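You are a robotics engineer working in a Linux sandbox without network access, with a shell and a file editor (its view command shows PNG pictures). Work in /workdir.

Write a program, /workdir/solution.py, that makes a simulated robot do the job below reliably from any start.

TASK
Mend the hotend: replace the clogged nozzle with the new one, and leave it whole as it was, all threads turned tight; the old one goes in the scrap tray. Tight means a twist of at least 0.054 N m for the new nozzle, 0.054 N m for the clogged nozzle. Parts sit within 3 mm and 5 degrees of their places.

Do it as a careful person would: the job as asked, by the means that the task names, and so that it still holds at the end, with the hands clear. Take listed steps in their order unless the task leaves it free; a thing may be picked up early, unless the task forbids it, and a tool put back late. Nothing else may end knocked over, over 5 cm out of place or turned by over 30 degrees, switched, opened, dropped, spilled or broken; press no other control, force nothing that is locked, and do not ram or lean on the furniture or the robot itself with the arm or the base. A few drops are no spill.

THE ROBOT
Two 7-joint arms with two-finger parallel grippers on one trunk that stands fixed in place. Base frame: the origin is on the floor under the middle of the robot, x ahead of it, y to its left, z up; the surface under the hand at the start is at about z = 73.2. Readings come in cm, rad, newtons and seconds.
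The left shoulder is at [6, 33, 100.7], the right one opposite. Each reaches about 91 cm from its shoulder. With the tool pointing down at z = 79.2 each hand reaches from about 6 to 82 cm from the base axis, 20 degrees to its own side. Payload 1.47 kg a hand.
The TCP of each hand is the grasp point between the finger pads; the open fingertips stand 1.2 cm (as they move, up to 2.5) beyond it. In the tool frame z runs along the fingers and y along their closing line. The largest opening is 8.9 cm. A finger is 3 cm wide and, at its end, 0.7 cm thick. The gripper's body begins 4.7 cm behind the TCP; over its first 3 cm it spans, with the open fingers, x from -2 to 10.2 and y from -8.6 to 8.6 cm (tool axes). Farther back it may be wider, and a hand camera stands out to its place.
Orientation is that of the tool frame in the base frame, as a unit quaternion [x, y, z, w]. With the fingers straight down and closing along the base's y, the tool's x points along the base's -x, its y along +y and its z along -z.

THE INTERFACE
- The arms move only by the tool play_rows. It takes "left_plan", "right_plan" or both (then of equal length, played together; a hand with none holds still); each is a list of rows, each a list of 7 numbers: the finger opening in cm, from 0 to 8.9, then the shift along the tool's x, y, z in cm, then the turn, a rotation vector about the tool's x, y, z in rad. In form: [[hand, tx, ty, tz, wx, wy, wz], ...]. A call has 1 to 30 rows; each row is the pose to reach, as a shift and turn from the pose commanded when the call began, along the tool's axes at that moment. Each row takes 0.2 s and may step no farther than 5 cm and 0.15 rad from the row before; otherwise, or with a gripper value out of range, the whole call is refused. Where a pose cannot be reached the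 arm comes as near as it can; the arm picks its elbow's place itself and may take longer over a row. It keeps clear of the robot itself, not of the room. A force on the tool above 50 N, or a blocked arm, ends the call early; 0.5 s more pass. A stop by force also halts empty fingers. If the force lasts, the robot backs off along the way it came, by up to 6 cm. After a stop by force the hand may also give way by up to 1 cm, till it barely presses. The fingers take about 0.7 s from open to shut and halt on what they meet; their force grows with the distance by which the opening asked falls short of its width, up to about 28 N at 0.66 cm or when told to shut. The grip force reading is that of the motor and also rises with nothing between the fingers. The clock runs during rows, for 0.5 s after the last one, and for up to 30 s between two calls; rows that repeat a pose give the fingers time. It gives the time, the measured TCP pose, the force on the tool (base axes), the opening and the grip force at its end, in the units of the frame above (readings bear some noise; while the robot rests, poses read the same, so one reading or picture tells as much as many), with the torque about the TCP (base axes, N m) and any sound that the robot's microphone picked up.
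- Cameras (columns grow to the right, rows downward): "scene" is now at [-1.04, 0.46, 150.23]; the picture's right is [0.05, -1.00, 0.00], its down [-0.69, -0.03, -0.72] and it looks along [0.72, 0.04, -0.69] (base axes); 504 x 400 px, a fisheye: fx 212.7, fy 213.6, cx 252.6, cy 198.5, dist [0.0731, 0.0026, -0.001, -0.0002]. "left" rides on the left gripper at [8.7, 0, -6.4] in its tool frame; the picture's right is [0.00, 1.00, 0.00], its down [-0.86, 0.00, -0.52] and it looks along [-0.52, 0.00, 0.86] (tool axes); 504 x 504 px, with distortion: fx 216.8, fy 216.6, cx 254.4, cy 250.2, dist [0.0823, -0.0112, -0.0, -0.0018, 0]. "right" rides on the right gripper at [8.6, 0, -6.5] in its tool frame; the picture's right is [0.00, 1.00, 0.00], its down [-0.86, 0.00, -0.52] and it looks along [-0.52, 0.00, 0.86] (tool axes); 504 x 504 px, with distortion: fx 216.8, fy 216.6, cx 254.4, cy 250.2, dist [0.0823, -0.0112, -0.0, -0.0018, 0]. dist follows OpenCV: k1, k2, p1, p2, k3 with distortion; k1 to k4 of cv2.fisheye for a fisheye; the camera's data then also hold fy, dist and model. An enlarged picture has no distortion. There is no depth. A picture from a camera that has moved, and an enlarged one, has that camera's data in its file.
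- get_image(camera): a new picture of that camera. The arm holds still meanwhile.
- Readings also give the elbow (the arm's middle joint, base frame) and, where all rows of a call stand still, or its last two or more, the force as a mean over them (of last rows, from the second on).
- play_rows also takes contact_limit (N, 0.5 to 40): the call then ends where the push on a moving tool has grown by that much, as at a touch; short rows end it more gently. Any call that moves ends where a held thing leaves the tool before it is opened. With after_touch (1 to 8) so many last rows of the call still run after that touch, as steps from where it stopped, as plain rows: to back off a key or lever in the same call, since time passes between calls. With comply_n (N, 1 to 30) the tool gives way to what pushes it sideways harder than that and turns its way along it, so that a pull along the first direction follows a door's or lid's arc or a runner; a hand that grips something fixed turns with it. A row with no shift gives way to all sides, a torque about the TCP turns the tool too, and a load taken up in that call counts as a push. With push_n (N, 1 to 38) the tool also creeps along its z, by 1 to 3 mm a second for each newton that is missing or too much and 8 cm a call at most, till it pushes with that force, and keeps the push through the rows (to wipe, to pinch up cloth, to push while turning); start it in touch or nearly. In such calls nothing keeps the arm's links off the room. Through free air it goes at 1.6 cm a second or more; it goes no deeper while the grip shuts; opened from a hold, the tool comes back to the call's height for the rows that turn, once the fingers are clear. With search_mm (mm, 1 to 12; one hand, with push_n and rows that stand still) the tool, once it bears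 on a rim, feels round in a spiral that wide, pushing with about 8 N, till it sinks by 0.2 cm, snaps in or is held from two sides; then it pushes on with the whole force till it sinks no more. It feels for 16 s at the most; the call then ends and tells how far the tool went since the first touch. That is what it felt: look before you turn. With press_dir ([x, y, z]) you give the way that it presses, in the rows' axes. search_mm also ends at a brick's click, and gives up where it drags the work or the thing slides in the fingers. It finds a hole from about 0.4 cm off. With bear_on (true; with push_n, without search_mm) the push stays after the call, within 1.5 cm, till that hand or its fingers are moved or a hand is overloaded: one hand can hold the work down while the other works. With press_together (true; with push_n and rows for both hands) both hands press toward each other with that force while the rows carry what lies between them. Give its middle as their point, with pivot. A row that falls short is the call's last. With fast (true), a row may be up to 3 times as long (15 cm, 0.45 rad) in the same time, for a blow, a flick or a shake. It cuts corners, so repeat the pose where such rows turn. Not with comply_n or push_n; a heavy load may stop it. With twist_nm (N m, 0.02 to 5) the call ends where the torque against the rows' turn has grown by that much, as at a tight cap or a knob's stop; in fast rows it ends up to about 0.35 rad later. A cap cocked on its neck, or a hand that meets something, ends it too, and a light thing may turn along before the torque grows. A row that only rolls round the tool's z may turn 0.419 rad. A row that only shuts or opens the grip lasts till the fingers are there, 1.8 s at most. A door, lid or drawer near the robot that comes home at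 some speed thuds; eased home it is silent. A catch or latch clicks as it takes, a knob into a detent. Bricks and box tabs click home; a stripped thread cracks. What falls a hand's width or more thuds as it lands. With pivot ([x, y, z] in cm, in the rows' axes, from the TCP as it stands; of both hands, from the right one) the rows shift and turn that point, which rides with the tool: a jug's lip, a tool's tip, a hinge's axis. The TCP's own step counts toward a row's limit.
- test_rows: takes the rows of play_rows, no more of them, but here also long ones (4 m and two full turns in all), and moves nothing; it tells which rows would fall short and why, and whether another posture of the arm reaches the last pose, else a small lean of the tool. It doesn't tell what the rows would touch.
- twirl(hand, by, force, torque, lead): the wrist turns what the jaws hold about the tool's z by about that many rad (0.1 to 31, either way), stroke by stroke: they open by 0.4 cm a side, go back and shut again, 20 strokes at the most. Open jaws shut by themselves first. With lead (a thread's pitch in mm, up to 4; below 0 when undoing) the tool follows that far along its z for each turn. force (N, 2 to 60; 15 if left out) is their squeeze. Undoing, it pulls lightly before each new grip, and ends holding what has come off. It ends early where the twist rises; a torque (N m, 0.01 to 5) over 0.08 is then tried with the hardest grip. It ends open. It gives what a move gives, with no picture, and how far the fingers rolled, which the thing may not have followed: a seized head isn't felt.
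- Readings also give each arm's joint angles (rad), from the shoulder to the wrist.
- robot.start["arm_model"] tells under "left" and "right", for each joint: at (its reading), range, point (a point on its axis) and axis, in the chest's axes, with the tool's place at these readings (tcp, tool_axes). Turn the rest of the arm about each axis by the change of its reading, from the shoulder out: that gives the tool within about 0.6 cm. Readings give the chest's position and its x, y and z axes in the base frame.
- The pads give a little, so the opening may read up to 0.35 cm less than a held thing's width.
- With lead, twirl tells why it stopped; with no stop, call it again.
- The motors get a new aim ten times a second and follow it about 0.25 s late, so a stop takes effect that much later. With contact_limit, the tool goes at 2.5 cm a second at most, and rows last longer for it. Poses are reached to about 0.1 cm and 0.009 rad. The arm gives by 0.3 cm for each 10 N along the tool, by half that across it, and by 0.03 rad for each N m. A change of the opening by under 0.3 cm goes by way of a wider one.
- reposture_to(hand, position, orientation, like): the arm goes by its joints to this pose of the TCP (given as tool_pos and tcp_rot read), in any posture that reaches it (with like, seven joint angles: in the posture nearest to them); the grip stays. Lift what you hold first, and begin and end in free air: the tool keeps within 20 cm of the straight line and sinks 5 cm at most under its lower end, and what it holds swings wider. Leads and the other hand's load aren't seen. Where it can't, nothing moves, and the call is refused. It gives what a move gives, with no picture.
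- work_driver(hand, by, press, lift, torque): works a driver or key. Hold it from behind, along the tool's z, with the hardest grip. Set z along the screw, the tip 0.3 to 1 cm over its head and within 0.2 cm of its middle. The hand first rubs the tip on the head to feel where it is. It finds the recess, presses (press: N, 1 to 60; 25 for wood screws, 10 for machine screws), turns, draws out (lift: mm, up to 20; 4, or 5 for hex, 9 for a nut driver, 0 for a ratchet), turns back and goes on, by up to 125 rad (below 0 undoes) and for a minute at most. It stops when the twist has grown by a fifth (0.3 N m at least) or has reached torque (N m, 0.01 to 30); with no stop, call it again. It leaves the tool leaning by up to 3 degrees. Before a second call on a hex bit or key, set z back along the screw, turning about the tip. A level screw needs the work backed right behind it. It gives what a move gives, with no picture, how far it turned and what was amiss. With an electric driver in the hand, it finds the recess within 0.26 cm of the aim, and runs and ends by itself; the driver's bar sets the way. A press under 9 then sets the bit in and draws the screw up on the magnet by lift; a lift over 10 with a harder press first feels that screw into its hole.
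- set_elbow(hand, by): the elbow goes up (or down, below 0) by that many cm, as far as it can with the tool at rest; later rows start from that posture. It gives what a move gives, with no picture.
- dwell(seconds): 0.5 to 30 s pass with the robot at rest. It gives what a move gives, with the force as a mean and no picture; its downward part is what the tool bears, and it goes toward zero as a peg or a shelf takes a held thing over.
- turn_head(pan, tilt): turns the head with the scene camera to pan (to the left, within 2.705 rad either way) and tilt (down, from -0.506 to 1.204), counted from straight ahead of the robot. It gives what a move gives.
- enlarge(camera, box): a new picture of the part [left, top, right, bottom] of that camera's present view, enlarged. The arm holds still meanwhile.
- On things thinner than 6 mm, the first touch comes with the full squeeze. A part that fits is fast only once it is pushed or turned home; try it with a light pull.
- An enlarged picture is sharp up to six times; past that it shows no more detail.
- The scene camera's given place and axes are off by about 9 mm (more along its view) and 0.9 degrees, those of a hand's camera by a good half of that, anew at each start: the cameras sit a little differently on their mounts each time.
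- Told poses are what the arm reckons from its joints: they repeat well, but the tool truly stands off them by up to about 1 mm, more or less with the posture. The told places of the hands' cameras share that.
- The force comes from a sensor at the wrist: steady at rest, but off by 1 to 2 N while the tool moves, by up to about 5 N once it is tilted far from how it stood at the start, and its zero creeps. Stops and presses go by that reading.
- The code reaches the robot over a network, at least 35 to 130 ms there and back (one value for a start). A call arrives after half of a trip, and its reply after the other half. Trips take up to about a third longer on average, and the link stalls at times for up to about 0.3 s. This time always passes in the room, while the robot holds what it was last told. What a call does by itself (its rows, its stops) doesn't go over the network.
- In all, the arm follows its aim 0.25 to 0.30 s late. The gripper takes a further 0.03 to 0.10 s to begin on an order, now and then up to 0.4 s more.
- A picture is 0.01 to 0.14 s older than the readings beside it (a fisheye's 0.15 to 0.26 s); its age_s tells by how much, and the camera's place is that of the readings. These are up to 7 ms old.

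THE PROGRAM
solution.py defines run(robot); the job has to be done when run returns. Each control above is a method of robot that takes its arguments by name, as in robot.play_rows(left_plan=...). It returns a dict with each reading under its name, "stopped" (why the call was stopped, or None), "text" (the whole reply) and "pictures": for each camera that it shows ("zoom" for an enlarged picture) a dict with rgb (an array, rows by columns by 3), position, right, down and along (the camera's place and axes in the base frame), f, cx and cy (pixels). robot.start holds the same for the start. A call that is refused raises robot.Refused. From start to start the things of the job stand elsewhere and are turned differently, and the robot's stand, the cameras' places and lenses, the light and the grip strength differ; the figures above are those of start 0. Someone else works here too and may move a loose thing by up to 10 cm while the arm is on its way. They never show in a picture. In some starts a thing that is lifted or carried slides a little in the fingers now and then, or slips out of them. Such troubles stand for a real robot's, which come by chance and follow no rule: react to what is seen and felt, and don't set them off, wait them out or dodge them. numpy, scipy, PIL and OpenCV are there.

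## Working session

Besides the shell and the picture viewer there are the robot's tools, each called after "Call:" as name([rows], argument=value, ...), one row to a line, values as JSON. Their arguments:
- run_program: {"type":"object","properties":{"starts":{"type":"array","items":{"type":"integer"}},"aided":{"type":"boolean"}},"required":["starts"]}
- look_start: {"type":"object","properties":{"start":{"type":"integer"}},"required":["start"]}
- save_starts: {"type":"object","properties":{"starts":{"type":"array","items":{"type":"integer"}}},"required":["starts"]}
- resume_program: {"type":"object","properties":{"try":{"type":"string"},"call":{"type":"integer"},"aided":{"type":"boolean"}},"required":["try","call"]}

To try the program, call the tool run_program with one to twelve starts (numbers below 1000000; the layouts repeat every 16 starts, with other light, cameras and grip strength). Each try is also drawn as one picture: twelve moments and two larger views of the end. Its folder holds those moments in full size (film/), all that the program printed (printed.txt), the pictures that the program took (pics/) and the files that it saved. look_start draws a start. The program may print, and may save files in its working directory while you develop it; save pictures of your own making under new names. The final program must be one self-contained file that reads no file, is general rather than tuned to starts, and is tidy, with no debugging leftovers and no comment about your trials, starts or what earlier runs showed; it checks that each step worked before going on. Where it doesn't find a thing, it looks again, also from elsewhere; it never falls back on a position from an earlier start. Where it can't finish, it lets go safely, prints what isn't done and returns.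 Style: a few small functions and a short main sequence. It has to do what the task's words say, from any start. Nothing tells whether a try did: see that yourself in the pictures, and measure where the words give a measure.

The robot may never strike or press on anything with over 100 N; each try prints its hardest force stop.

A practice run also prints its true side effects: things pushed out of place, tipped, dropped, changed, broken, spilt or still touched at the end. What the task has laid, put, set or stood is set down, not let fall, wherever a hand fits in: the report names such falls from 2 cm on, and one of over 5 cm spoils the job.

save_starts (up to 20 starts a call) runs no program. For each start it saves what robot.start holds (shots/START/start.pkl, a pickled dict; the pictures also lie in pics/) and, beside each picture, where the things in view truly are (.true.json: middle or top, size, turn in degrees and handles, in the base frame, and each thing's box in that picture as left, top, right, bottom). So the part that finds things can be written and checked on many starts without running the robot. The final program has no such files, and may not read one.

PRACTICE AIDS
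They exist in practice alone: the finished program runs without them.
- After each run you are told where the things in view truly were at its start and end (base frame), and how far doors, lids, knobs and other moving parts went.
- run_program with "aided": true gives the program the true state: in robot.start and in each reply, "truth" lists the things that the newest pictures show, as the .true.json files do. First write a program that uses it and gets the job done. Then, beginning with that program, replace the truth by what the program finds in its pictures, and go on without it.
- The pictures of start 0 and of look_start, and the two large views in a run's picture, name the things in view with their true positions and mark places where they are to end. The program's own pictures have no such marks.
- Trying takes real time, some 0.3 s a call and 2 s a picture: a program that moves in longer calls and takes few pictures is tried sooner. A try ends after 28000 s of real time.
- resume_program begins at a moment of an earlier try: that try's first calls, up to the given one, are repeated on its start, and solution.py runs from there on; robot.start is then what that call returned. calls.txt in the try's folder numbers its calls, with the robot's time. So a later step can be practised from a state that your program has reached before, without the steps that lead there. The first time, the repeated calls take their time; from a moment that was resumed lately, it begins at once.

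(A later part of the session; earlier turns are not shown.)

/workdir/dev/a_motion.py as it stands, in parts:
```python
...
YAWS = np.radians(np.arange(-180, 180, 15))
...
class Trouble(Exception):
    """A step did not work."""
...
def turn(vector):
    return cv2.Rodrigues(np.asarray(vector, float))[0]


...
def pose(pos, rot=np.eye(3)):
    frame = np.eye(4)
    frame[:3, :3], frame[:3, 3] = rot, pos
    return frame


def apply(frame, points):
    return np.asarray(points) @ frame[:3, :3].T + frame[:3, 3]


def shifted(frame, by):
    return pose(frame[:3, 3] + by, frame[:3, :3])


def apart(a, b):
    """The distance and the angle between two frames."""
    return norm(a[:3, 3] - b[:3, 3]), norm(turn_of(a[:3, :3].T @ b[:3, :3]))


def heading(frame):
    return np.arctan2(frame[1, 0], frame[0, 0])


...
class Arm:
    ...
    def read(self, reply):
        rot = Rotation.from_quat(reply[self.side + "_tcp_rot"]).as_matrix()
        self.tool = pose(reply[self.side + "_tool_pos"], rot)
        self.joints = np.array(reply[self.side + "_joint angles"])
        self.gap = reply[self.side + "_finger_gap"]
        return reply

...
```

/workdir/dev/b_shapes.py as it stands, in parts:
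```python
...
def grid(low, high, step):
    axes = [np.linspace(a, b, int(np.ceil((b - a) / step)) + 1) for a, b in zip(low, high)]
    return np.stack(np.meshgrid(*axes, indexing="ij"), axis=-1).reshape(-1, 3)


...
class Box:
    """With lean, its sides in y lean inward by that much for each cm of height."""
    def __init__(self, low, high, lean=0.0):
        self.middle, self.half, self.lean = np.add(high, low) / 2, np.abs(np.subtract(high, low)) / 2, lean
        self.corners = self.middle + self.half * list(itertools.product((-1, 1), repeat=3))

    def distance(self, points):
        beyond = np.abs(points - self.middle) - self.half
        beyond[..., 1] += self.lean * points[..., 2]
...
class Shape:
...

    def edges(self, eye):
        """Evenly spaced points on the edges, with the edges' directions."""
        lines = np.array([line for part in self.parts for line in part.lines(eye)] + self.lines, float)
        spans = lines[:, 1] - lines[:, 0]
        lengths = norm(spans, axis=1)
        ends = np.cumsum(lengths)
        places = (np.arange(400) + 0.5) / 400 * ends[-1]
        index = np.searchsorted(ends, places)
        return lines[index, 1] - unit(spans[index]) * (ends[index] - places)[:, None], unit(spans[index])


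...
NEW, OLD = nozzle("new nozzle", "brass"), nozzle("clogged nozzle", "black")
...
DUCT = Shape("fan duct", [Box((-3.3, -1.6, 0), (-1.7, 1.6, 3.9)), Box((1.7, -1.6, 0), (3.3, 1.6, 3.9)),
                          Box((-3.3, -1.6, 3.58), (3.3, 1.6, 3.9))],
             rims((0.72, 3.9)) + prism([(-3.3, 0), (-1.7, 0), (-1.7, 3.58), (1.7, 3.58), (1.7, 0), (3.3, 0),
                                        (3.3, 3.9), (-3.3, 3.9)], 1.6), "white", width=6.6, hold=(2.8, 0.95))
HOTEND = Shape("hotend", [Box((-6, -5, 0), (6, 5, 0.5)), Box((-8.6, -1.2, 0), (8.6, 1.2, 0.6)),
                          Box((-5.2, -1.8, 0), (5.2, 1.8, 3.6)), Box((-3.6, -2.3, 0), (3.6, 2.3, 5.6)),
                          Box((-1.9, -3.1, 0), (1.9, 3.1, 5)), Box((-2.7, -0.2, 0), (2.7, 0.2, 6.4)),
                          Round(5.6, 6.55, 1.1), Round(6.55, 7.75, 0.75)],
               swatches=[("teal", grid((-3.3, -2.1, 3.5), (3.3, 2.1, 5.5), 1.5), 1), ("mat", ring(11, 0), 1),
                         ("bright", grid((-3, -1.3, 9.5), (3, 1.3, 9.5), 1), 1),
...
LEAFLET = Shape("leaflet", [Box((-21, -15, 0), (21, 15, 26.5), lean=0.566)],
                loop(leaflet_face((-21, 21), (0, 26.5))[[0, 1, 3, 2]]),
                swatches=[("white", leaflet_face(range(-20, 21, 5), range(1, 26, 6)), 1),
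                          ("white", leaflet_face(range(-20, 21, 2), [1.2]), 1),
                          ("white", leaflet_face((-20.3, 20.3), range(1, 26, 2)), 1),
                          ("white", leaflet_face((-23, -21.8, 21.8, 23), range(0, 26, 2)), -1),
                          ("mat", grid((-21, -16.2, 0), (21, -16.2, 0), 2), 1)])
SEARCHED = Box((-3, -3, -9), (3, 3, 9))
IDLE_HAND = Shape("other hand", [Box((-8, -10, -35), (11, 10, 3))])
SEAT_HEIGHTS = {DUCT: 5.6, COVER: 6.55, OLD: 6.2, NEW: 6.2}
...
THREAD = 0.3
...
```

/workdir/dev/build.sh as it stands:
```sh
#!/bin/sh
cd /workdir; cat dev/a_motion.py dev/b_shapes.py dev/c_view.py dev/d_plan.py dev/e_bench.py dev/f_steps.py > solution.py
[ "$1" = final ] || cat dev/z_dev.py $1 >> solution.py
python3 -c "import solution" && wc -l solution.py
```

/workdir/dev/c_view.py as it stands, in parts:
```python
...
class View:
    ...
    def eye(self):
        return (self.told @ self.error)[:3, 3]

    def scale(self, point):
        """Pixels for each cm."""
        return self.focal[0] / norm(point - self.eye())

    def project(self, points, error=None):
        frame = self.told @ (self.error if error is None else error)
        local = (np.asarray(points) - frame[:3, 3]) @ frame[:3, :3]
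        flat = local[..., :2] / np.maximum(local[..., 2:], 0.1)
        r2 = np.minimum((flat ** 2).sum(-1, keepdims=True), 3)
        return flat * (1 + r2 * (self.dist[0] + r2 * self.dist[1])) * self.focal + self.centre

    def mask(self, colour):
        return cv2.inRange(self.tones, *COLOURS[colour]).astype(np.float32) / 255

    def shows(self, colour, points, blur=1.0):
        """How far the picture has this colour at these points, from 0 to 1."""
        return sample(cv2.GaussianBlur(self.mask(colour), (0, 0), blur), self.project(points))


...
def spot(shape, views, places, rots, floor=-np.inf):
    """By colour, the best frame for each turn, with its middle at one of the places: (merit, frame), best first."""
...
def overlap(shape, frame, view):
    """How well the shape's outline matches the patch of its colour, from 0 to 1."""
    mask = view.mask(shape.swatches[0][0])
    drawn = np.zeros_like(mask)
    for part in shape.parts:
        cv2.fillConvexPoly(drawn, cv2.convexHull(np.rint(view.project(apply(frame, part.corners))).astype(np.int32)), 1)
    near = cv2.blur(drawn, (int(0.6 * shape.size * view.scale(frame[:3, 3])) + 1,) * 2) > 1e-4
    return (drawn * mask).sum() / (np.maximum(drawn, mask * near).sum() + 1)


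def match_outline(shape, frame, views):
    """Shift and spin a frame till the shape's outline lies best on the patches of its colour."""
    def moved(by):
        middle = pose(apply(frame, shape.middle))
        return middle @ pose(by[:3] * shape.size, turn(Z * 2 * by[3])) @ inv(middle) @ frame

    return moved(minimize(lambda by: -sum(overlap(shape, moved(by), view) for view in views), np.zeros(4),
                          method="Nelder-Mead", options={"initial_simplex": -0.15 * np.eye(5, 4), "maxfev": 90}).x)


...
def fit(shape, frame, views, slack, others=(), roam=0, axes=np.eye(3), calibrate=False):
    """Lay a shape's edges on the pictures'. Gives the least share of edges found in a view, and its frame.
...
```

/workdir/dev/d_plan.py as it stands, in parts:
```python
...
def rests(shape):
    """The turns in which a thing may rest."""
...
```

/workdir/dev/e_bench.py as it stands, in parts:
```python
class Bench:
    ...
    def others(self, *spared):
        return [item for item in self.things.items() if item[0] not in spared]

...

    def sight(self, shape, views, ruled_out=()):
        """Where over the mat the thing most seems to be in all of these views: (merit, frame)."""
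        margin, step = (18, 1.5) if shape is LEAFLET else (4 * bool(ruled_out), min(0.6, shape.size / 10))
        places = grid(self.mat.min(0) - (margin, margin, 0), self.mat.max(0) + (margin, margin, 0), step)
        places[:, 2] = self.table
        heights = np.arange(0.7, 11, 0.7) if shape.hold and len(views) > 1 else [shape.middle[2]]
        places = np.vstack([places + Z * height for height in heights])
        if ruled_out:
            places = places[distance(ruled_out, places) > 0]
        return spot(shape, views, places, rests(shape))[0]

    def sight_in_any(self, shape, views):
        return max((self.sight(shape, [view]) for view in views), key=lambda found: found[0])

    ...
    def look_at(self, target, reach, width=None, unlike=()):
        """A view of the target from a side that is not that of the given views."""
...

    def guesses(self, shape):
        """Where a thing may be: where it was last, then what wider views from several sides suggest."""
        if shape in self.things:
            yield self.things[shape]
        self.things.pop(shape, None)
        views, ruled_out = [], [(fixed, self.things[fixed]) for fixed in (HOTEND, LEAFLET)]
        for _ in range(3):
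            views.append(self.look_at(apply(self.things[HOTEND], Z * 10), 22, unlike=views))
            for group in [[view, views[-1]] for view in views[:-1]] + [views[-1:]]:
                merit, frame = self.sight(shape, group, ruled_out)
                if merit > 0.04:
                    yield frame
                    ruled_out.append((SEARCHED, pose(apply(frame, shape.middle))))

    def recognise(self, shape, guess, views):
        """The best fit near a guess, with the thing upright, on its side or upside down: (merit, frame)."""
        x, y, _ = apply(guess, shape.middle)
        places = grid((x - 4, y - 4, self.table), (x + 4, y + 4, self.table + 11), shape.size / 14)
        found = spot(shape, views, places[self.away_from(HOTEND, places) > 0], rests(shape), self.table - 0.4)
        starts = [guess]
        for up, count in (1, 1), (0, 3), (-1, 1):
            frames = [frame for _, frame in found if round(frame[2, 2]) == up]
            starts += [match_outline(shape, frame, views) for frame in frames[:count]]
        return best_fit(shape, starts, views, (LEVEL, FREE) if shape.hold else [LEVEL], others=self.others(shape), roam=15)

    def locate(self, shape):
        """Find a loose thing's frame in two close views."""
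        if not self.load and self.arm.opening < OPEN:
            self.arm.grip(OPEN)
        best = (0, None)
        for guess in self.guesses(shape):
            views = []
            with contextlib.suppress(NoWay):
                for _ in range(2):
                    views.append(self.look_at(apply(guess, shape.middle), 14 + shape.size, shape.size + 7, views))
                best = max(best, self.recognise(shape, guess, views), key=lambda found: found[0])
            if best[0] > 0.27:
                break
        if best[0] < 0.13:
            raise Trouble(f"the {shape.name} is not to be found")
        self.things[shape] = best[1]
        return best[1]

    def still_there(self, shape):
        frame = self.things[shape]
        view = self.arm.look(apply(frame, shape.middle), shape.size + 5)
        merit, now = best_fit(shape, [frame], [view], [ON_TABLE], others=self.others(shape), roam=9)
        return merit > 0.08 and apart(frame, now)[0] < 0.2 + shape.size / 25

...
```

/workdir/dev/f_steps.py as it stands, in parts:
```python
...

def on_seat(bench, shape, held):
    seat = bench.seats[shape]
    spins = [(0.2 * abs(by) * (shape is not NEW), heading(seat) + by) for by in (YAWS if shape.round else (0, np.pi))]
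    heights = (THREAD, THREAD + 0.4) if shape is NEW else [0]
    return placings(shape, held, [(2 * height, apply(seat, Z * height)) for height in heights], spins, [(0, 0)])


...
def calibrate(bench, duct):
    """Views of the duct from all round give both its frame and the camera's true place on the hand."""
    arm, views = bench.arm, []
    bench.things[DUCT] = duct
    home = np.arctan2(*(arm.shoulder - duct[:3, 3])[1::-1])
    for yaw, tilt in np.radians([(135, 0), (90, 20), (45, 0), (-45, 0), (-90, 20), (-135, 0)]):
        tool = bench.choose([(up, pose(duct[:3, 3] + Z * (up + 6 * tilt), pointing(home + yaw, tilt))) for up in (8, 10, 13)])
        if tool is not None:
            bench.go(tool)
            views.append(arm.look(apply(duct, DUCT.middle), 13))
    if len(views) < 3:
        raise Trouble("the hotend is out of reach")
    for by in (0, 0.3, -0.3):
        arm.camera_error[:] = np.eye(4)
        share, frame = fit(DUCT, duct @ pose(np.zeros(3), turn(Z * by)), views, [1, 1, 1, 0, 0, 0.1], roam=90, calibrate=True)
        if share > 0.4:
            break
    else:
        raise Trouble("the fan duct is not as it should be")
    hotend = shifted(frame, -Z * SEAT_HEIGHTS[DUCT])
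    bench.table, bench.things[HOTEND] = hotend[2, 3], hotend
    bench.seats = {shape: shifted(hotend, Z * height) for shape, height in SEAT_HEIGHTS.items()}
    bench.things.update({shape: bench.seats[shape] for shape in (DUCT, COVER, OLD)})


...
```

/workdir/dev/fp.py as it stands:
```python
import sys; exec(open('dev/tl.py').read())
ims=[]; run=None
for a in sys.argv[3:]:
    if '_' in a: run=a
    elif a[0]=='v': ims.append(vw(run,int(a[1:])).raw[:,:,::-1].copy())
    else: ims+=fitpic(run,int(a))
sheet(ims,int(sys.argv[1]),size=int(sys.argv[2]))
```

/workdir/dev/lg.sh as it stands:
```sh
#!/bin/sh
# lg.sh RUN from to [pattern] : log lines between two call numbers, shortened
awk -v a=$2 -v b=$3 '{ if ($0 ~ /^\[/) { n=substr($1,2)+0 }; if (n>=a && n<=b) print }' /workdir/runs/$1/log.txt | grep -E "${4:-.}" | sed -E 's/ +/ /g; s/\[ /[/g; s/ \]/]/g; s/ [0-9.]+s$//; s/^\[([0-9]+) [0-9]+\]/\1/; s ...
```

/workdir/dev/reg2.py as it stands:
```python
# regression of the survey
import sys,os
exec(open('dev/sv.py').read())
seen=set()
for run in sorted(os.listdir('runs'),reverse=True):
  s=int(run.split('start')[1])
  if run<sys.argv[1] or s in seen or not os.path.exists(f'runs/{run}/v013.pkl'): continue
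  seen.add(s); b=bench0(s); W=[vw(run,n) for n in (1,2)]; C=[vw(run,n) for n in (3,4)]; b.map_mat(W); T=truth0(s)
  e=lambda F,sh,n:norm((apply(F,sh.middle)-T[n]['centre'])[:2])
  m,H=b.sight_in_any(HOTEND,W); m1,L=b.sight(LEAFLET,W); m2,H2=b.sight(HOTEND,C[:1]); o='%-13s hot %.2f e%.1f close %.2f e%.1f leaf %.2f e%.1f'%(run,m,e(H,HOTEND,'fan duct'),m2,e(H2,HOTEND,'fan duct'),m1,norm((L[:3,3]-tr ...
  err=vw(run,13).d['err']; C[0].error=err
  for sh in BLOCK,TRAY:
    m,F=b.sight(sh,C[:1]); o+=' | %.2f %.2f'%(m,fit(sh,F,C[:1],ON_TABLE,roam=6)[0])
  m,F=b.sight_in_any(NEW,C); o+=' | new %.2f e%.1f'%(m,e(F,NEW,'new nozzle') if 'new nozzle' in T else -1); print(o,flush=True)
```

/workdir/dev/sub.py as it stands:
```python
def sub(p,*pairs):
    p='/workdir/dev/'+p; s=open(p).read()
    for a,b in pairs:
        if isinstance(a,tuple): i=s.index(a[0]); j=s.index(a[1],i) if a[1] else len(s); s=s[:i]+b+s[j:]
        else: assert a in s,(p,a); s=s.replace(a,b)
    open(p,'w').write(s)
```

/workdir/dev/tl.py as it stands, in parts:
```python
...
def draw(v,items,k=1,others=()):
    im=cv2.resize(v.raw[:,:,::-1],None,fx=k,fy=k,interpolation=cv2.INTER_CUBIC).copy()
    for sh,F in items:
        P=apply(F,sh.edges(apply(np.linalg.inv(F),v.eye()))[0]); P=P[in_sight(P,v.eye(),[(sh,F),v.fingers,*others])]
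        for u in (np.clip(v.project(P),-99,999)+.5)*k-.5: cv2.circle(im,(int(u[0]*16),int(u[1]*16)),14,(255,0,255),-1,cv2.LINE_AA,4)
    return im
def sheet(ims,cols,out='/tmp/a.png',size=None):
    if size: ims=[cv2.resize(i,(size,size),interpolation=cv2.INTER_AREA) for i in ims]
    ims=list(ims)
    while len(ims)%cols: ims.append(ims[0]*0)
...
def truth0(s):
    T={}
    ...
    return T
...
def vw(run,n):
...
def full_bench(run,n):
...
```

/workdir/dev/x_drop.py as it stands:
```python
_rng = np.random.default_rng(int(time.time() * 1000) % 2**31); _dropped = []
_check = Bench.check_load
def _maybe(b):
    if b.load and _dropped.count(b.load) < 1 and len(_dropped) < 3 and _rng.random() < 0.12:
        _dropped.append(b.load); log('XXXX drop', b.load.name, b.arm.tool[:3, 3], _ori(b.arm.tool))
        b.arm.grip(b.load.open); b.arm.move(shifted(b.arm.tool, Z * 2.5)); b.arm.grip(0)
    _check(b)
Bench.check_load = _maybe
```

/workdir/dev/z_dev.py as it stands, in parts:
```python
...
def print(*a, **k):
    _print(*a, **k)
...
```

Call:
run_program(starts=[10,5,6,8,13,2], aided=true)

```text
start 10: the program ran to its end; ended at 826 s after 390 calls; force stops 0; side effects: none; picture: runs/025_start10/film.png
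truly, at the start (base frame, cm): new nozzle middle [32.5, 0.6, 73.9], turned 82.0 degrees; heater cover middle [59.0, 2.5, 81.0], turned -180.0 degrees; fan duct middle [59.0, 2.5, 80.8], turned -180.0 degrees; clogged nozzle middle [59.0, 2.5, 81.2], turned 180.0 degrees; scrap top [81.3, 4.1, 73.6], turned 176.0 degrees; hotend leaflet middle [71.3, -18.7, 86.5], turned 173.0 degrees
truly, at the end (base frame, cm): new nozzle middle [59.0, 2.5, 81.2], turned 169.0 degrees; heater cover middle [59.0, 2.5, 81.0], turned -159.0 degrees; fan duct middle [59.0, 2.5, 80.8], turned 0.0 degrees; clogged nozzle middle [78.3, 5.3, 74.3], turned -100.0 degrees; scrap top [81.4, 4.1, 73.6], turned 176.0 degrees; hotend leaflet middle [71.3, -18.7, 86.5], turned 173.0 degrees; scrap tray middle [81.4, 4.1, 74.6], turned 176.0 degrees
Trying again: the fan duct slipped out of the fingers.
Trying again: the fan duct is not to be found.
Trying again: the heater cover slipped out of the fingers.
The hotend is mended.

start 5: the program ran to its end; ended at 565 s after 245 calls; force stops 0; side effects: none; picture: runs/025_start5/film.png
truly, at the start (base frame, cm): new nozzle middle [46.5, -8.6, 74.9], turned 13.0 degrees; heater cover middle [59.0, 2.5, 81.0], turned -180.0 degrees; fan duct middle [59.0, 2.5, 80.8], turned -180.0 degrees; clogged nozzle middle [59.0, 2.5, 81.2], turned 180.0 degrees; scrap top [75.3, 0.1, 73.6], turned -162.0 degrees; hotend leaflet middle [57.5, -26.2, 86.5], turned 170.0 degrees; scrap tray middle [75.3, 0.1, 74.6], turned -162.0 degrees
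truly, at the end (base frame, cm): new nozzle middle [59.0, 2.5, 81.2], turned 22.0 degrees; heater cover middle [59.0, 2.5, 81.0], turned 177.0 degrees; fan duct middle [59.0, 2.5, 80.8], turned 180.0 degrees; clogged nozzle middle [73.2, 1.2, 74.3], turned -146.0 degrees; scrap top [75.4, 0.1, 73.6], turned -162.0 degrees; scrap tray middle [75.4, 0.1, 74.6], turned -162.0 degrees; hotend leaflet middle [57.5, -26.2, 86.5], turned 170.0 degrees
Trying again: the fan duct slipped out of the fingers.
Trying again: the heater cover slipped out of the fingers.
The hotend is mended.

start 6: the program ran to its end; ended at 958 s after 351 calls; force stops 0; side effects: none; picture: runs/025_start6/film.png
truly, at the start (base frame, cm): new nozzle middle [47.6, 0.3, 74.9], turned 148.0 degrees; heater cover middle [59.0, 2.5, 81.0], turned -180.0 degrees; fan duct middle [59.0, 2.5, 80.8], turned -180.0 degrees; clogged nozzle middle [59.0, 2.5, 81.2], turned -180.0 degrees; scrap top [66.1, 12.2, 73.6], turned 158.0 degrees; hotend leaflet middle [72.4, -19.6, 86.5], turned -176.0 degrees; scrap tray middle [66.1, 12.2, 74.6], turned 158.0 degrees
truly, at the end (base frame, cm): new nozzle middle [59.0, 2.5, 81.2], turned 6.0 degrees; heater cover middle [59.0, 2.5, 81.0], turned -179.0 degrees; fan duct middle [59.0, 2.5, 80.8], turned 180.0 degrees; clogged nozzle middle [67.3, 12.7, 75.3], turned 26.0 degrees; scrap top [66.1, 12.2, 73.6], turned 158.0 degrees; scrap tray middle [66.1, 12.2, 74.6], turned 158.0 degrees; hotend leaflet middle [72.4, -19.6, 86.5], turned -176.0 degrees
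Trying again: the clogged nozzle slipped out of the fingers.
Trying again: the new nozzle slipped out of the fingers.
The hotend is mended.

start 8: the program ran to its end; ended at 1242 s after 624 calls; force stops 0; side effects: none; picture: runs/025_start8/film.png
truly, at the start (base frame, cm): new nozzle middle [49.2, 5.1, 74.9], turned -44.0 degrees; heater cover middle [59.0, -2.5, 81.0], turned -180.0 degrees; fan duct middle [59.0, -2.5, 80.8], turned -180.0 degrees; clogged nozzle middle [59.0, -2.5, 81.2], turned -180.0 degrees; scrap top [79.1, 1.9, 73.6], turned 145.0 degrees; hotend leaflet middle [65.9, -23.4, 86.5], turned 176.0 degrees
truly, at the end (base frame, cm): new nozzle middle [49.2, 5.1, 74.9], turned -44.0 degrees; heater cover middle [59.0, -2.5, 81.2], turned -180.0 degrees; fan duct middle [38.0, 9.0, 75.1], turned -180.0 degrees; clogged nozzle middle [59.0, -2.5, 81.2], turned -180.0 degrees; scrap top [79.1, 1.9, 73.6], turned 145.0 degrees; hotend leaflet middle [65.9, -23.4, 86.5], turned 176.0 degrees
Trying again: the fan duct slipped out of the fingers.
Trying again: the heater cover slipped out of the fingers.
Trying again: there is no room for the hand within its reach.
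Trying again: there is no room for the hand within its reach.
Trying again: the clogged nozzle is not to be found.
Trying again: the clogged nozzle is not to be found.
Trying again: the clogged nozzle is not to be found.
Trying again: there is no room for the hand within its reach.
Trying again: there is no room for the hand within its reach.
Trying again: there is no room for the hand within its reach.
Trying again: the clogged nozzle is not to be found.
Trying again: there is no free way for the arm.
Stopped: it would not work. Not done: put the clogged nozzle in the scrap tray; screw in the new nozzle; refit the heater cover; refit the fan duct.

start 13: the program ran to its end; ended at 34 s after 30 calls; force stops 0; side effects: none; picture: runs/025_start13/film.png
truly, at the start (base frame, cm): new nozzle middle [54.8, -6.9, 74.9], turned 84.0 degrees; heater cover middle [59.0, 2.5, 81.0], turned -180.0 degrees; fan duct middle [59.0, 2.5, 80.8], turned -180.0 degrees; scrap top [81.2, -0.2, 73.6], turned -173.0 degrees; hotend leaflet middle [67.8, -26.4, 86.5], turned 175.0 degrees
truly, at the end (base frame, cm): new nozzle middle [54.8, -6.9, 74.9], turned 84.0 degrees; heater cover middle [59.0, 2.5, 81.0], turned -180.0 degrees; fan duct middle [59.0, 2.5, 80.8], turned -180.0 degrees; clogged nozzle middle [59.0, 2.5, 81.2], turned -180.0 degrees; scrap top [81.2, -0.2, 73.6], turned -173.0 degrees; scrap tray middle [81.2, -0.2, 74.6], turned -173.0 degrees; hotend leaflet middle [67.8, -26.4, 86.5], turned 175.0 degrees; terminal plug middle [98.2, 1.7, 75.0], turned -180.0 degrees; flat fuse middle [101.0, 6.7, 75.0], turned -90.0 degrees
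Stopped: the fan duct is not as it should be. Not done: take off the fan duct; take off the heater cover; put the clogged nozzle in the scrap tray; screw in the new nozzle; refit the heater cover; refit the fan duct.

start 2: the program ran to its end; ended at 651 s after 312 calls; force stops 0; side effects: none; picture: runs/025_start2/film.png
truly, at the start (base frame, cm): new nozzle middle [79.4, -21.3, 74.9], turned -131.0 degrees; heater cover middle [72.5, -16.0, 81.0], turned -90.0 degrees; fan duct middle [72.5, -16.0, 80.8], turned -90.0 degrees; scrap top [63.0, 2.6, 73.6], turned -78.0 degrees; scrap tray middle [63.0, 2.6, 74.6], turned -78.0 degrees
truly, at the end (base frame, cm): new nozzle middle [72.5, -16.0, 81.2], turned -122.0 degrees; heater cover middle [72.5, -16.0, 81.0], turned 62.0 degrees; fan duct middle [72.5, -16.0, 80.8], turned -90.0 degrees; clogged nozzle middle [64.2, 2.0, 75.3], turned -62.0 degrees; scrap top [63.0, 2.6, 73.6], turned -78.0 degrees; hotend leaflet middle [96.5, -21.2, 86.5], turned -104.0 degrees; scrap tray middle [63.0, 2.6, 74.6], turned -78.0 degrees
Trying again: the fan duct slipped out of the fingers.
Trying again: the heater cover slipped out of the fingers.
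The hotend is mended.
```

```bash
cd /workdir; dev/lg.sh 025_start13 0 40 | cut -c1-150; echo; dev/lg.sh 025_start8 60 130 | cut -c1-190;  echo; dev/lg.sh 025_start10 38 140 | cut -c1-190
```

```text
8 sight hotend [1] 0.12 [58.4 3.31 73.2] 0
8 sight hotend [2] 0.15 [59. 2.12 73.2] 6
8 sight leaflet [1, 2] 0.28 [66.42 -31.82 73.2] 174
12 sight hotend [3] 0.20 [58.4 3.31 73.2] 174
30 fit DUCT 0.33 [58.93 2.45 78.28] 178.5
30 fit DUCT 0.09 [59.06 3.23 78.38] -172.0
30 fit DUCT 0.18 [58.85 3.25 79.6] 157.7
!! Stopped: the DUCT is not as it should be. Not done: take off the fan duct; take off the COV; put the OLD in the scrap tray; screw in the NEW; refit
30 end

60 fit DUCT v [15, 16] merit 0.61 at [37.96 9. 73.11]  hd 0 shift [-0.07 0.04 -0.05] err [-0.04 -0. -0.04] 0
60 ===== bring COV on_table
66 fit COV v [17, 18] merit 0.83 at [59. -2.47 79.74]  hd 2 shift [-0. 0.01 0.03] err [-0. 0.03 -0.02] 0
66 reach COV [59. -2.47 83.14] yaw -90 tilt 0 room 0.99
70 fit COV v [19] merit 0.88 at [58.98 -2.46 79.74]  hd 4 shift [-0.01 0.01 0.] err [-0.02 0.04 -0.02] 0
74 XXXX drop COV [58.98 -2.47 89.14] yaw -90 tilt -0
!! Trying again: the COV slipped out of the fingers.
82 sight COV [20] 0.40 [80.73 -4.98 74.4] 105
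88 fit COV v [21, 22] merit 0.07 at [82.18 -1.06 76.01] axis [0.79 0.53 -0.3] hd 124 shift [1.23 4.26 1.24] err [24.15 2.1 -5.56] 0
91 sight COV [20, 23] 0.22 [70.21 2.17 80.86] 150
97 fit COV v [24, 25] merit 0.19 at [73.96 3.16 75.54] axis [-0.59 -0.8 -0.09] hd -36 shift [2.4 -1.07 -5.44] err [14.23 4.66 -5.77] 0
97 sight COV [23] 0.35 [78.35 9.49 74.4] -30
103 fit COV v [26, 27] merit 0.10 at [77.07 7.45 75.99] axis [0. -0. -1.] hd 1 shift [-0.66 -0.97 0.36] err [18.07 9.95 -6.45] 0
106 sight COV [20, 28] 0.19 [74.57 -0.04 80.86] 105
112 fit COV v [29, 30] merit 0.09 at [74.73 -0.58 81.69] axis [0.58 0.81 -0.01] hd 145 shift [-0.31 0.15 0.82] err [16.45 2.92 0.48] 0
112 sight COV [23, 28] 0.31 [71.08 -2.44 84.2] 0
118 fit COV v [31, 32] merit 0.05 at [73.92 1.83 82.13] axis [-0.82 0.58 0.] hd -125 shift [1.83 4.98 -0.84] err [13.91 5.04 0.93] 0
118 sight COV [28] 0.35 [85.2 -2.15 74.4] -165
124 fit COV v [33, 34] merit 0.12 at [79.99 -3.38 74.61] axis [0.96 -0.29 0.] hd 73 shift [-3.7 -2.77 0.21] err [22.18 -1.23 -6.59] 0
124 ===== bring OLD in_tray
130 fit scrap tray v [35, 36] merit 0.58 at [79.25 1.85 72.98]  hd 145 shift [0.52 -0.22 -0.18] err [0.15 -0.05 -0.22] 0

40 fit DUCT v [13] merit 0.61 at [59. 2.47 78.86]  hd 0 shift [-0. -0.03 0.] err [0. -0.03 0.01] 0
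44 XXXX drop DUCT [59.03 2.5 88.68] yaw 90 tilt -0
!! Trying again: the DUCT slipped out of the fingers.
52 sight DUCT [14] 0.51 [54.51 4.4 77.14] -120
58 fit DUCT v [15, 16] merit 0.11 at [56.63 3.24 78.61] axis [0.99 0.14 0.] hd 98 shift [4.05 -0.89 3.42] err [-0.44 1.01 -2.29] 0
61 sight DUCT [14, 17] 0.42 [65.06 6.09 76.04] -30
67 fit DUCT v [18, 19] merit 0.06 at [60.71 6.5 76.52] axis [0.09 -0.25 -0.97] hd 3 shift [-3.2 1.61 -1.41] err [1.88 3.51 -6.26] 0
67 sight DUCT [17] 0.43 [66.06 -1.78 75.19] -135
73 fit DUCT v [20, 21] merit 0.04 at [63.98 4.11 74.5] axis [-0.08 -0.08 -0.99] hd -54 shift [-0.86 4.35 -2.63] err [4.83 1.45 -8.34] 0
76 sight DUCT [14, 22] 0.45 [58.7 3.8 83.59] -165
82 fit DUCT v [23, 24] merit 0.08 at [59.38 2.85 79.62]  hd -165 shift [0.68 -0.95 -0.08] err [0.38 0.35 0.67] 0
82 sight DUCT [17, 22] 0.42 [72.46 -8.8 77.59] -15
88 fit DUCT v [25, 26] merit 0.13 at [75.96 -11.68 71.12] axis [0.01 0.11 0.99] hd -7 shift [3.52 -2.68 -6.49] err [16.99 -13.98 -7.84] 0
88 sight DUCT [22] 0.48 [42.55 -20.2 77.14] -135
!! Trying again: the DUCT is not to be found.
92 sight DUCT [27] 0.54 [53.32 1.4 77.14] -60
98 fit DUCT v [28, 29] merit 0.04 at [52.34 5.46 73.83] axis [0.78 -0.63 0.] hd 51 shift [0.54 2.84 -1.36] err [-5.14 1.74 -7.07] 0
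101 sight DUCT [27, 30] 0.51 [58.7 2.6 84.99] -180
107 fit DUCT v [31, 32] merit 0.54 at [59.03 2.48 78.99]  hd -180 shift [0.33 -0.12 -2.1] err [0.03 -0.02 0.04] 0
107 reach DUCT [59.03 2.48 82.77] yaw 90 tilt 0 room 2.23
111 fit DUCT v [33] merit 0.59 at [59.04 2.48 78.99]  hd -180 shift [0.01 0.01 0.] err [0.04 -0.02 0.04] 0
118 hand DUCT v [34] merit 0.46 at [41.99 14.06 79.18]  hd -180 shift [-0.01 0.01 -0.05] slid [-0.01 0.01 0.05] err [-0.01 0.06 0.03] 0
118 held [0. 0.01 1.01] pitch -0.1 err [-0.01 0.05 0.04] 0
123 lower DUCT aim [42. 14.] got [0.05 0.01 -0.23] F [-0.1, -0.1, 0.5]
123 let go DUCT [42.05 14.02 73.01] yaw 90 tilt 0
132 fit DUCT v [35, 36] merit 0.71 at [42.06 14.02 73.23]  hd 180 shift [0.01 -0.01 0.22] err [-0.04 0.01 0.08] 0
132 ===== bring COV on_table
138 fit COV v [37, 38] merit 0.83 at [58.99 2.49 79.81]  hd 2 shift [-0.01 -0.01 0.02] err [-0.01 -0.01 0.04] 0
138 reach COV [58.99 2.49 83.21] yaw 90 tilt 0 room 0.97
```

```bash
cd /workdir; python3 dev/fp.py 4 360 025_start13 v3 v5 v6 v7 v8 v9 v10 v1
```

```text
(no output)
```

View /tmp/a.png

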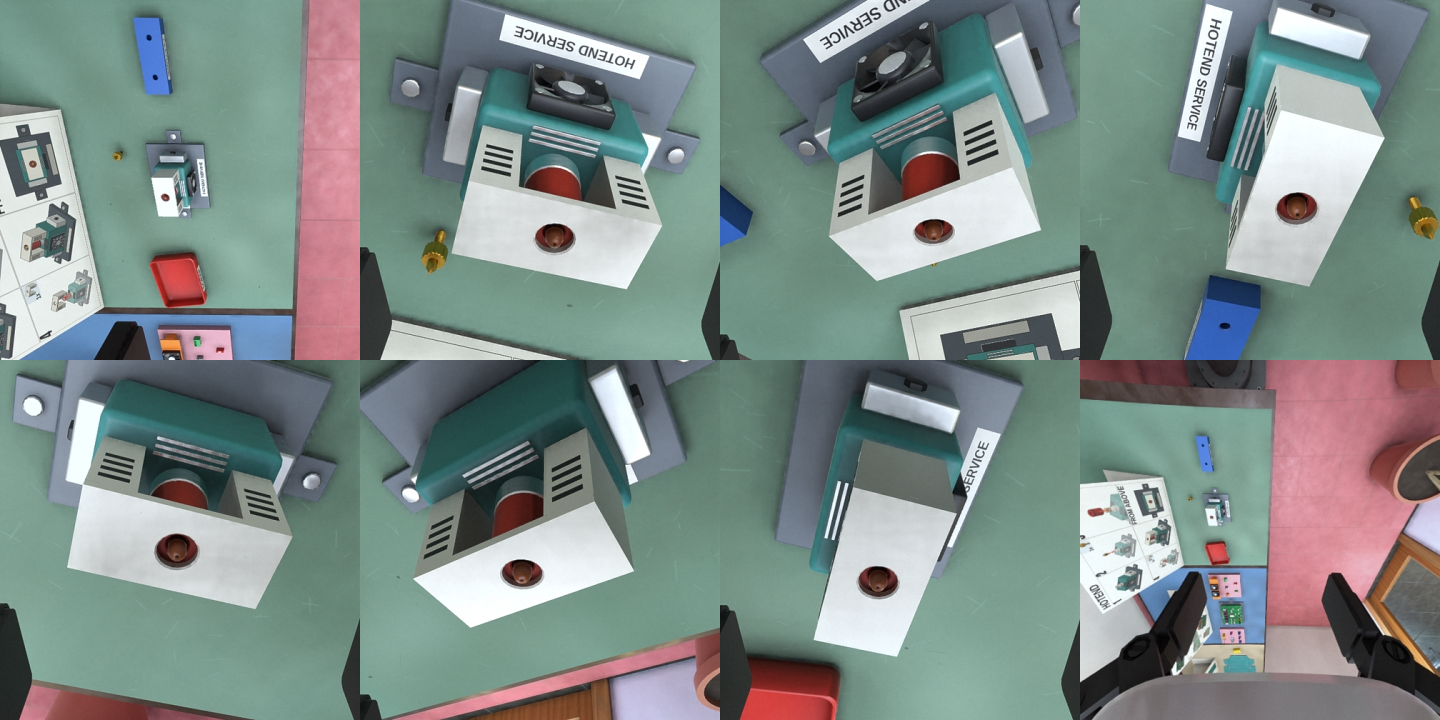

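```bash
cd /workdir; cat > /tmp/t7.py <<'E'
import sys,os
exec(open('dev/tl.py').read())
rng=np.random.default_rng(0); seen=set(); k=0
for run in sorted(os.listdir('runs'),reverse=True):
  s=int(run.split('start')[1])
  if run<'021' or s in seen or not os.path.exists(f'runs/{run}/v010.pkl'): continue
  seen.add(s); k+=1
  if k%2!=int(sys.argv[1]): continue
  V=[v for v in (vw(run,n) for n in range(5,11)) if np.allclose(v.d['err'],np.eye(4))]; E=np.eye(4)
  for v in V: v.error=E
  duct=V[0].things[DUCT]; c=truth0(s)['fan duct']; o='%-13s %d'%(run,len(V))
  for trial in range(3):
    F=duct@pose(rng.uniform(-1,1,3)*[1,1,.3]*(trial>0),turn(Z*rng.uniform(-.15,.15)*(trial>0))); E[:]=np.eye(4)
    F=match_outline(DUCT,F,V); o+=' |'
    for roam in (40,20):
      sh,F=fit(DUCT,F,V,[1,1,1,0,0,.1],roam=roam,calibrate=True); o+=' %.2f'%sh
    o+=' e%s'%((apply(F,DUCT.middle)-c['centre'])*10).round(1) if trial==0 else ''
  print(o,flush=True)
E
(python3 /tmp/t7.py 0 > /tmp/o1 2>&1 & python3 /tmp/t7.py 1 > /tmp/o2 2>&1; wait); cat /tmp/o1 /tmp/o2
```

```text
025_start6    6 | 0.81 0.81 e[ 0.   0.4 -0.3] | 0.81 0.81 | 0.81 0.81
025_start2    6 | 0.59 0.85 e[ 0.1 -0.8 -0.8] | 0.84 0.85 | 0.84 0.85
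025_start10   6 | 0.85 0.85 e[ 0.1 -0.1 -0.1] | 0.85 0.85 | 0.85 0.85
024_start101  6 | 0.82 0.83 e[-0.1 -0.  -0.4] | 0.82 0.83 | 0.82 0.83
023_start110  6 | 0.86 0.86 e[-0.1 -0.2 -0.6] | 0.86 0.86 | 0.86 0.86
022_start109  6 | 0.83 0.84 e[-0.  -0.2 -1.2] | 0.83 0.84 | 0.83 0.84
022_start103  6 | 0.87 0.87 e[ 0.3 -0.2 -0.2] | 0.87 0.87 | 0.87 0.87
021_start9    6 | 0.84 0.84 e[ 0.2  0.3 -1. ] | 0.84 0.84 | 0.84 0.84
021_start15   6 | 0.83 0.83 e[-0.2  0.2 -0.7] | 0.83 0.83 | 0.83 0.83
025_start8    6 | 0.78 0.78 e[-0.   0.1 -0.9] | 0.78 0.78 | 0.78 0.78
025_start5    6 | 0.80 0.80 e[ 0.5  0.9 -0.3] | 0.80 0.80 | 0.80 0.80
025_start13   6 | 0.79 0.79 e[-0.5 -0.3  0.3] | 0.79 0.79 | 0.79 0.79
024_start104  6 | 0.74 0.74 e[-0.1 -0.3 -1.2] | 0.74 0.74 | 0.74 0.74
023_start111  6 | 0.82 0.82 e[ 0.  -0.1  0.2] | 0.82 0.82 | 0.82 0.82
023_start102  5 | 0.73 0.77 e[-0.1  0.3 -1.7] | 0.72 0.77 | 0.73 0.77
022_start108  6 | 0.88 0.88 e[-0.1 -0.2 -1.3] | 0.88 0.88 | 0.88 0.88
022_start0    6 | 0.85 0.85 e[-0.1 -0.  -1.2] | 0.85 0.85 | 0.85 0.85
021_start3    6 | 0.32 0.42 e[-0.4 -0.1 -0.3] | 0.42 0.42 | 0.42 0.42
021_start11   6 | 0.82 0.81 e[-0.3 -0.2  0.4] | 0.82 0.81 | 0.82 0.81
```

```bash
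cd /workdir; cat > /tmp/t8.py <<'E'
exec(open('dev/tl.py').read())
run='021_start3'
V=[vw(run,n) for n in range(5,11)]; E=np.eye(4)
for v in V: v.error=E
F=match_outline(DUCT,V[0].things[DUCT],V)
for roam in (40,20,0): sh,F=fit(DUCT,F,V,[1,1,1,0,0,.1],roam=roam,calibrate=True)
print([round(float(fit(DUCT,F,[v],[0]*6)[0]),2) for v in V])
sheet([draw(v,[(DUCT,F)]) for v in V],3,size=420)
E
python3 /tmp/t8.py
```

```text
[0.42, 0.95, 0.95, 0.95, 0.86, 0.9]
```

View /tmp/a.png

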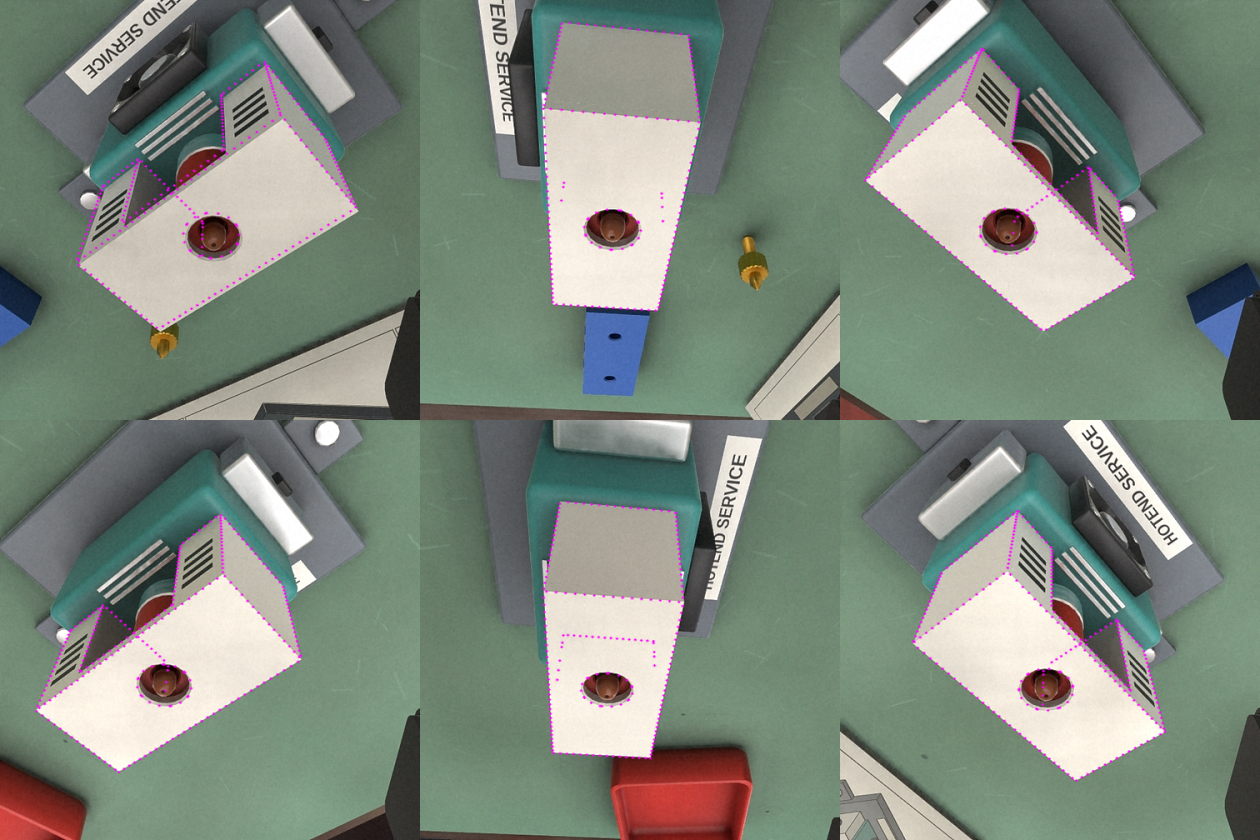

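```bash
cd /workdir; cat > /tmp/e1.py <<'E'
exec(open('dev/sub.py').read())
sub('b_shapes.py',
 ("""repeat=3))

    def distance""","""repeat=3))
        self.corners[:, 1] -= lean * self.corners[:, 2] * np.sign(self.corners[:, 1])

    def distance"""),
 ("SEARCHED = Box((-3, -3, -9), (3, 3, 9))\n",""))
sub('c_view.py',
 ("""    def shows(self""",'''    def outline(self, shape, frame, margin=0):
        """Where the picture would show a shape, and so many cm round it."""
        drawn = np.zeros(self.rgb.shape[:2], np.uint8)
        for part in shape.parts:
            pixels = np.rint(self.project(apply(frame, part.corners))).astype(np.int32)
            cv2.fillConvexPoly(drawn, cv2.convexHull(pixels), 1)
        return cv2.dilate(drawn, np.ones((int(2 * margin * self.scale(frame[:3, 3])) + 1,) * 2)) > 0

    def blank(self, things):
        """Take the colour out of the picture where these things are."""
        for shape, frame in things:
            self.tones[self.outline(shape, frame, 1.5)] = -99

    def shows(self'''),
 (("    mask = view.mask(shape.swatches[0][0])\n    drawn","def match_outline"),'''    mask = view.mask(shape.swatches[0][0]) > 0
    drawn, near = view.outline(shape, frame), view.outline(shape, frame, 0.3 * shape.size)
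    return np.count_nonzero(drawn & mask) / (np.count_nonzero(drawn | mask & near) + 1)


'''))
sub('e_bench.py',
 (("    def sight(self, shape, views, ruled_out","    def sight_in_any"),'''    def sight(self, shape, views):
        """Where over the mat the thing most seems to be in all of these views: (merit, frame)."""
        margin, step = (18, 1.5) if shape is LEAFLET else (4 * bool(shape.hold), min(0.6, shape.size / 10))
        places = grid(self.mat.min(0) - (margin, margin, 0), self.mat.max(0) + (margin, margin, 0), step)
        places[:, 2] = self.table
        heights = np.arange(0.7, 7, 0.7) if shape.hold and len(views) > 1 else [shape.middle[2]]
        return spot(shape, views, np.vstack([places + Z * height for height in heights]), rests(shape))[0]

'''),
 (("    def guesses(self","    def recognise"),'''    def guesses(self, shape):
        """Where a thing may be: where it was last, on its seat, then what wider views from several sides suggest."""
        yield from [known[shape] for known in (self.things, self.seats) if shape in known]
        for ruled_out in self.others(shape, IDLE_HAND), []:
            views = []
            for _ in range(3):
                views.append(self.look_at(apply(self.things[HOTEND], Z * 10), 22, unlike=views))
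                for group in [[view, views[-1]] for view in views[:-1]] + [views[-1:]]:
                    for view in group:
                        view.blank(ruled_out)
                    merit, frame = self.sight(shape, group)
                    if merit > 0.04:
                        yield frame
                        ruled_out.append((shape, frame))

'''),
 (("        best = (0, None)","    def still_there"),'''        for guess in self.guesses(shape):
            views = []
            with contextlib.suppress(NoWay):
                for _ in range(2):
                    views.append(self.look_at(apply(guess, shape.middle), 14 + shape.size, shape.size + 7, views))
                merit, frame = self.recognise(shape, guess, views)
                if merit > 0.25:
                    self.things[shape] = shape.turned_like(frame, self.things.get(shape, frame))
                    return self.things[shape]
        raise Trouble(f"the {shape.name} is not to be found")

'''))
sub('b_shapes.py',
 ("    def edges(self, eye):",'''    def turned_like(self, frame, model):
        """Of the frames in which the shape looks the same, the one that is turned most like the model."""
        spins = np.radians(np.arange(0, 360, 0.5 if self.round else 180))
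        return min((frame @ pose(np.zeros(3), turn(Z * by)) for by in spins), key=lambda other: apart(other, model)[1])

    def edges(self, eye):'''))
sub('f_steps.py',
 (("    for by in (0, 0.3, -0.3):\n        arm.camera_error","    hotend = shifted(frame"),'''    frame = match_outline(DUCT, duct, views)
    for roam in 40, 20, 0:
        share, frame = fit(DUCT, frame, views, [1, 1, 1, 0, 0, 0.1], roam=roam, calibrate=True)
    if share < 0.25:
        raise Trouble("the fan duct is not as it should be")
'''),
 ("spins = [(0.2 * abs(by) * (shape is not NEW), heading(seat) + by)","spins = [(3 * (by != 0 and shape is not NEW) + 0.1 * abs(by), heading(seat) + by)"))
E
python3 /tmp/e1.py; python3 -c "
import numpy as np; print(np.radians(np.arange(-180,180,15))[12])"; sed -i "s/0.1 \* abs(by), heading/0.1 * abs(by) * (shape is not NEW), heading/" dev/f_steps.py; grep -n "spins = " dev/f_steps.py; dev/build.sh dev/x_drop.py
cat > /tmp/t9.py <<'E'
exec(open('dev/tl.py').read())
run='023_start101'; b,v=full_bench(run,15); V=[vw(run,n) for n in (15,18,23)]
for v in V: t=time.time(); v.blank(b.others(DUCT,IDLE_HAND)); print(time.time()-t)
for g in ([0],[0,1],[1],[0,2],[1,2],[2]):
    t=time.time(); m,F=b.sight(DUCT,[V[i] for i in g]); print(g,'%.2f'%m,apply(F,DUCT.middle),time.time()-t)
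t=time.time(); overlap(DUCT,F,V[0]); print(time.time()-t); v=vw(run,24);t=time.time(); overlap(DUCT,F,v); print(time.time()-t)
sheet([(v.raw[:,:,::-1]*np.where(v.tones[...,:1]<-50,.4,1)).astype(np.uint8) for v in V],3,size=480)
E
python3 /tmp/t9.py
```

```text
0.0
29:    spins = [(3 * (by != 0 and shape is not NEW) + 0.1 * abs(by) * (shape is not NEW), heading(seat) + by) for by in (YAWS if shape.round else (0, np.pi))]
1143 solution.py
0.0038564205169677734
0.003402233123779297
0.0032262802124023438
[0] 0.51 [39.957 10.2   75.223] 0.07700729370117188
[0, 1] 0.35 [43.547  9.6   76.073] 0.2436378002166748
[1] 0.34 [42.949  9.    75.223] 0.0403439998626709
[0, 2] 0.54 [39.359 10.8   74.673] 0.5222358703613281
[1, 2] 0.39 [39.957  9.6   76.073] 0.25982189178466797
[2] 0.63 [39.359 10.8   75.223] 0.08274245262145996
0.0009567737579345703
0.0016460418701171875
```

View /tmp/a.png

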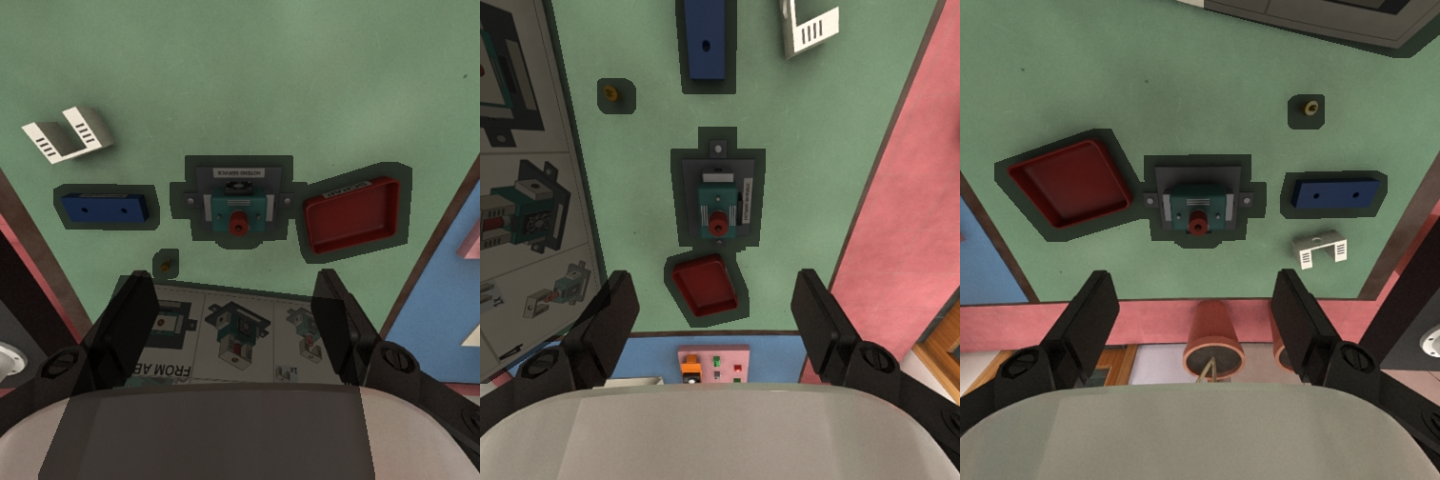

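```bash
cd /workdir; cat > /tmp/e1.py <<'E'
exec(open('dev/sub.py').read())
sub('f_steps.py',(("def on_seat(","    heights = (THREAD"),'''def on_seat(bench, shape, held):
    """A part goes back turned as it was; a nozzle, or a part that is held askew, in any turn that fits."""
    seat, turns = bench.seats[shape], YAWS if shape.round else (0, np.pi)
    spins = [(0.02 * abs(by), heading(seat) + by) for by in (turns if shape is NEW or held[2, 2] > -0.8 else [0])]
'''))
E
python3 /tmp/e1.py; sed -i 's/_rng.random() < 0.12/_rng.random() < 0.09/; s/len(_dropped) < 3/len(_dropped) < 4/' dev/x_drop.py; dev/build.sh dev/x_drop.py
```

```text
1144 solution.py
```

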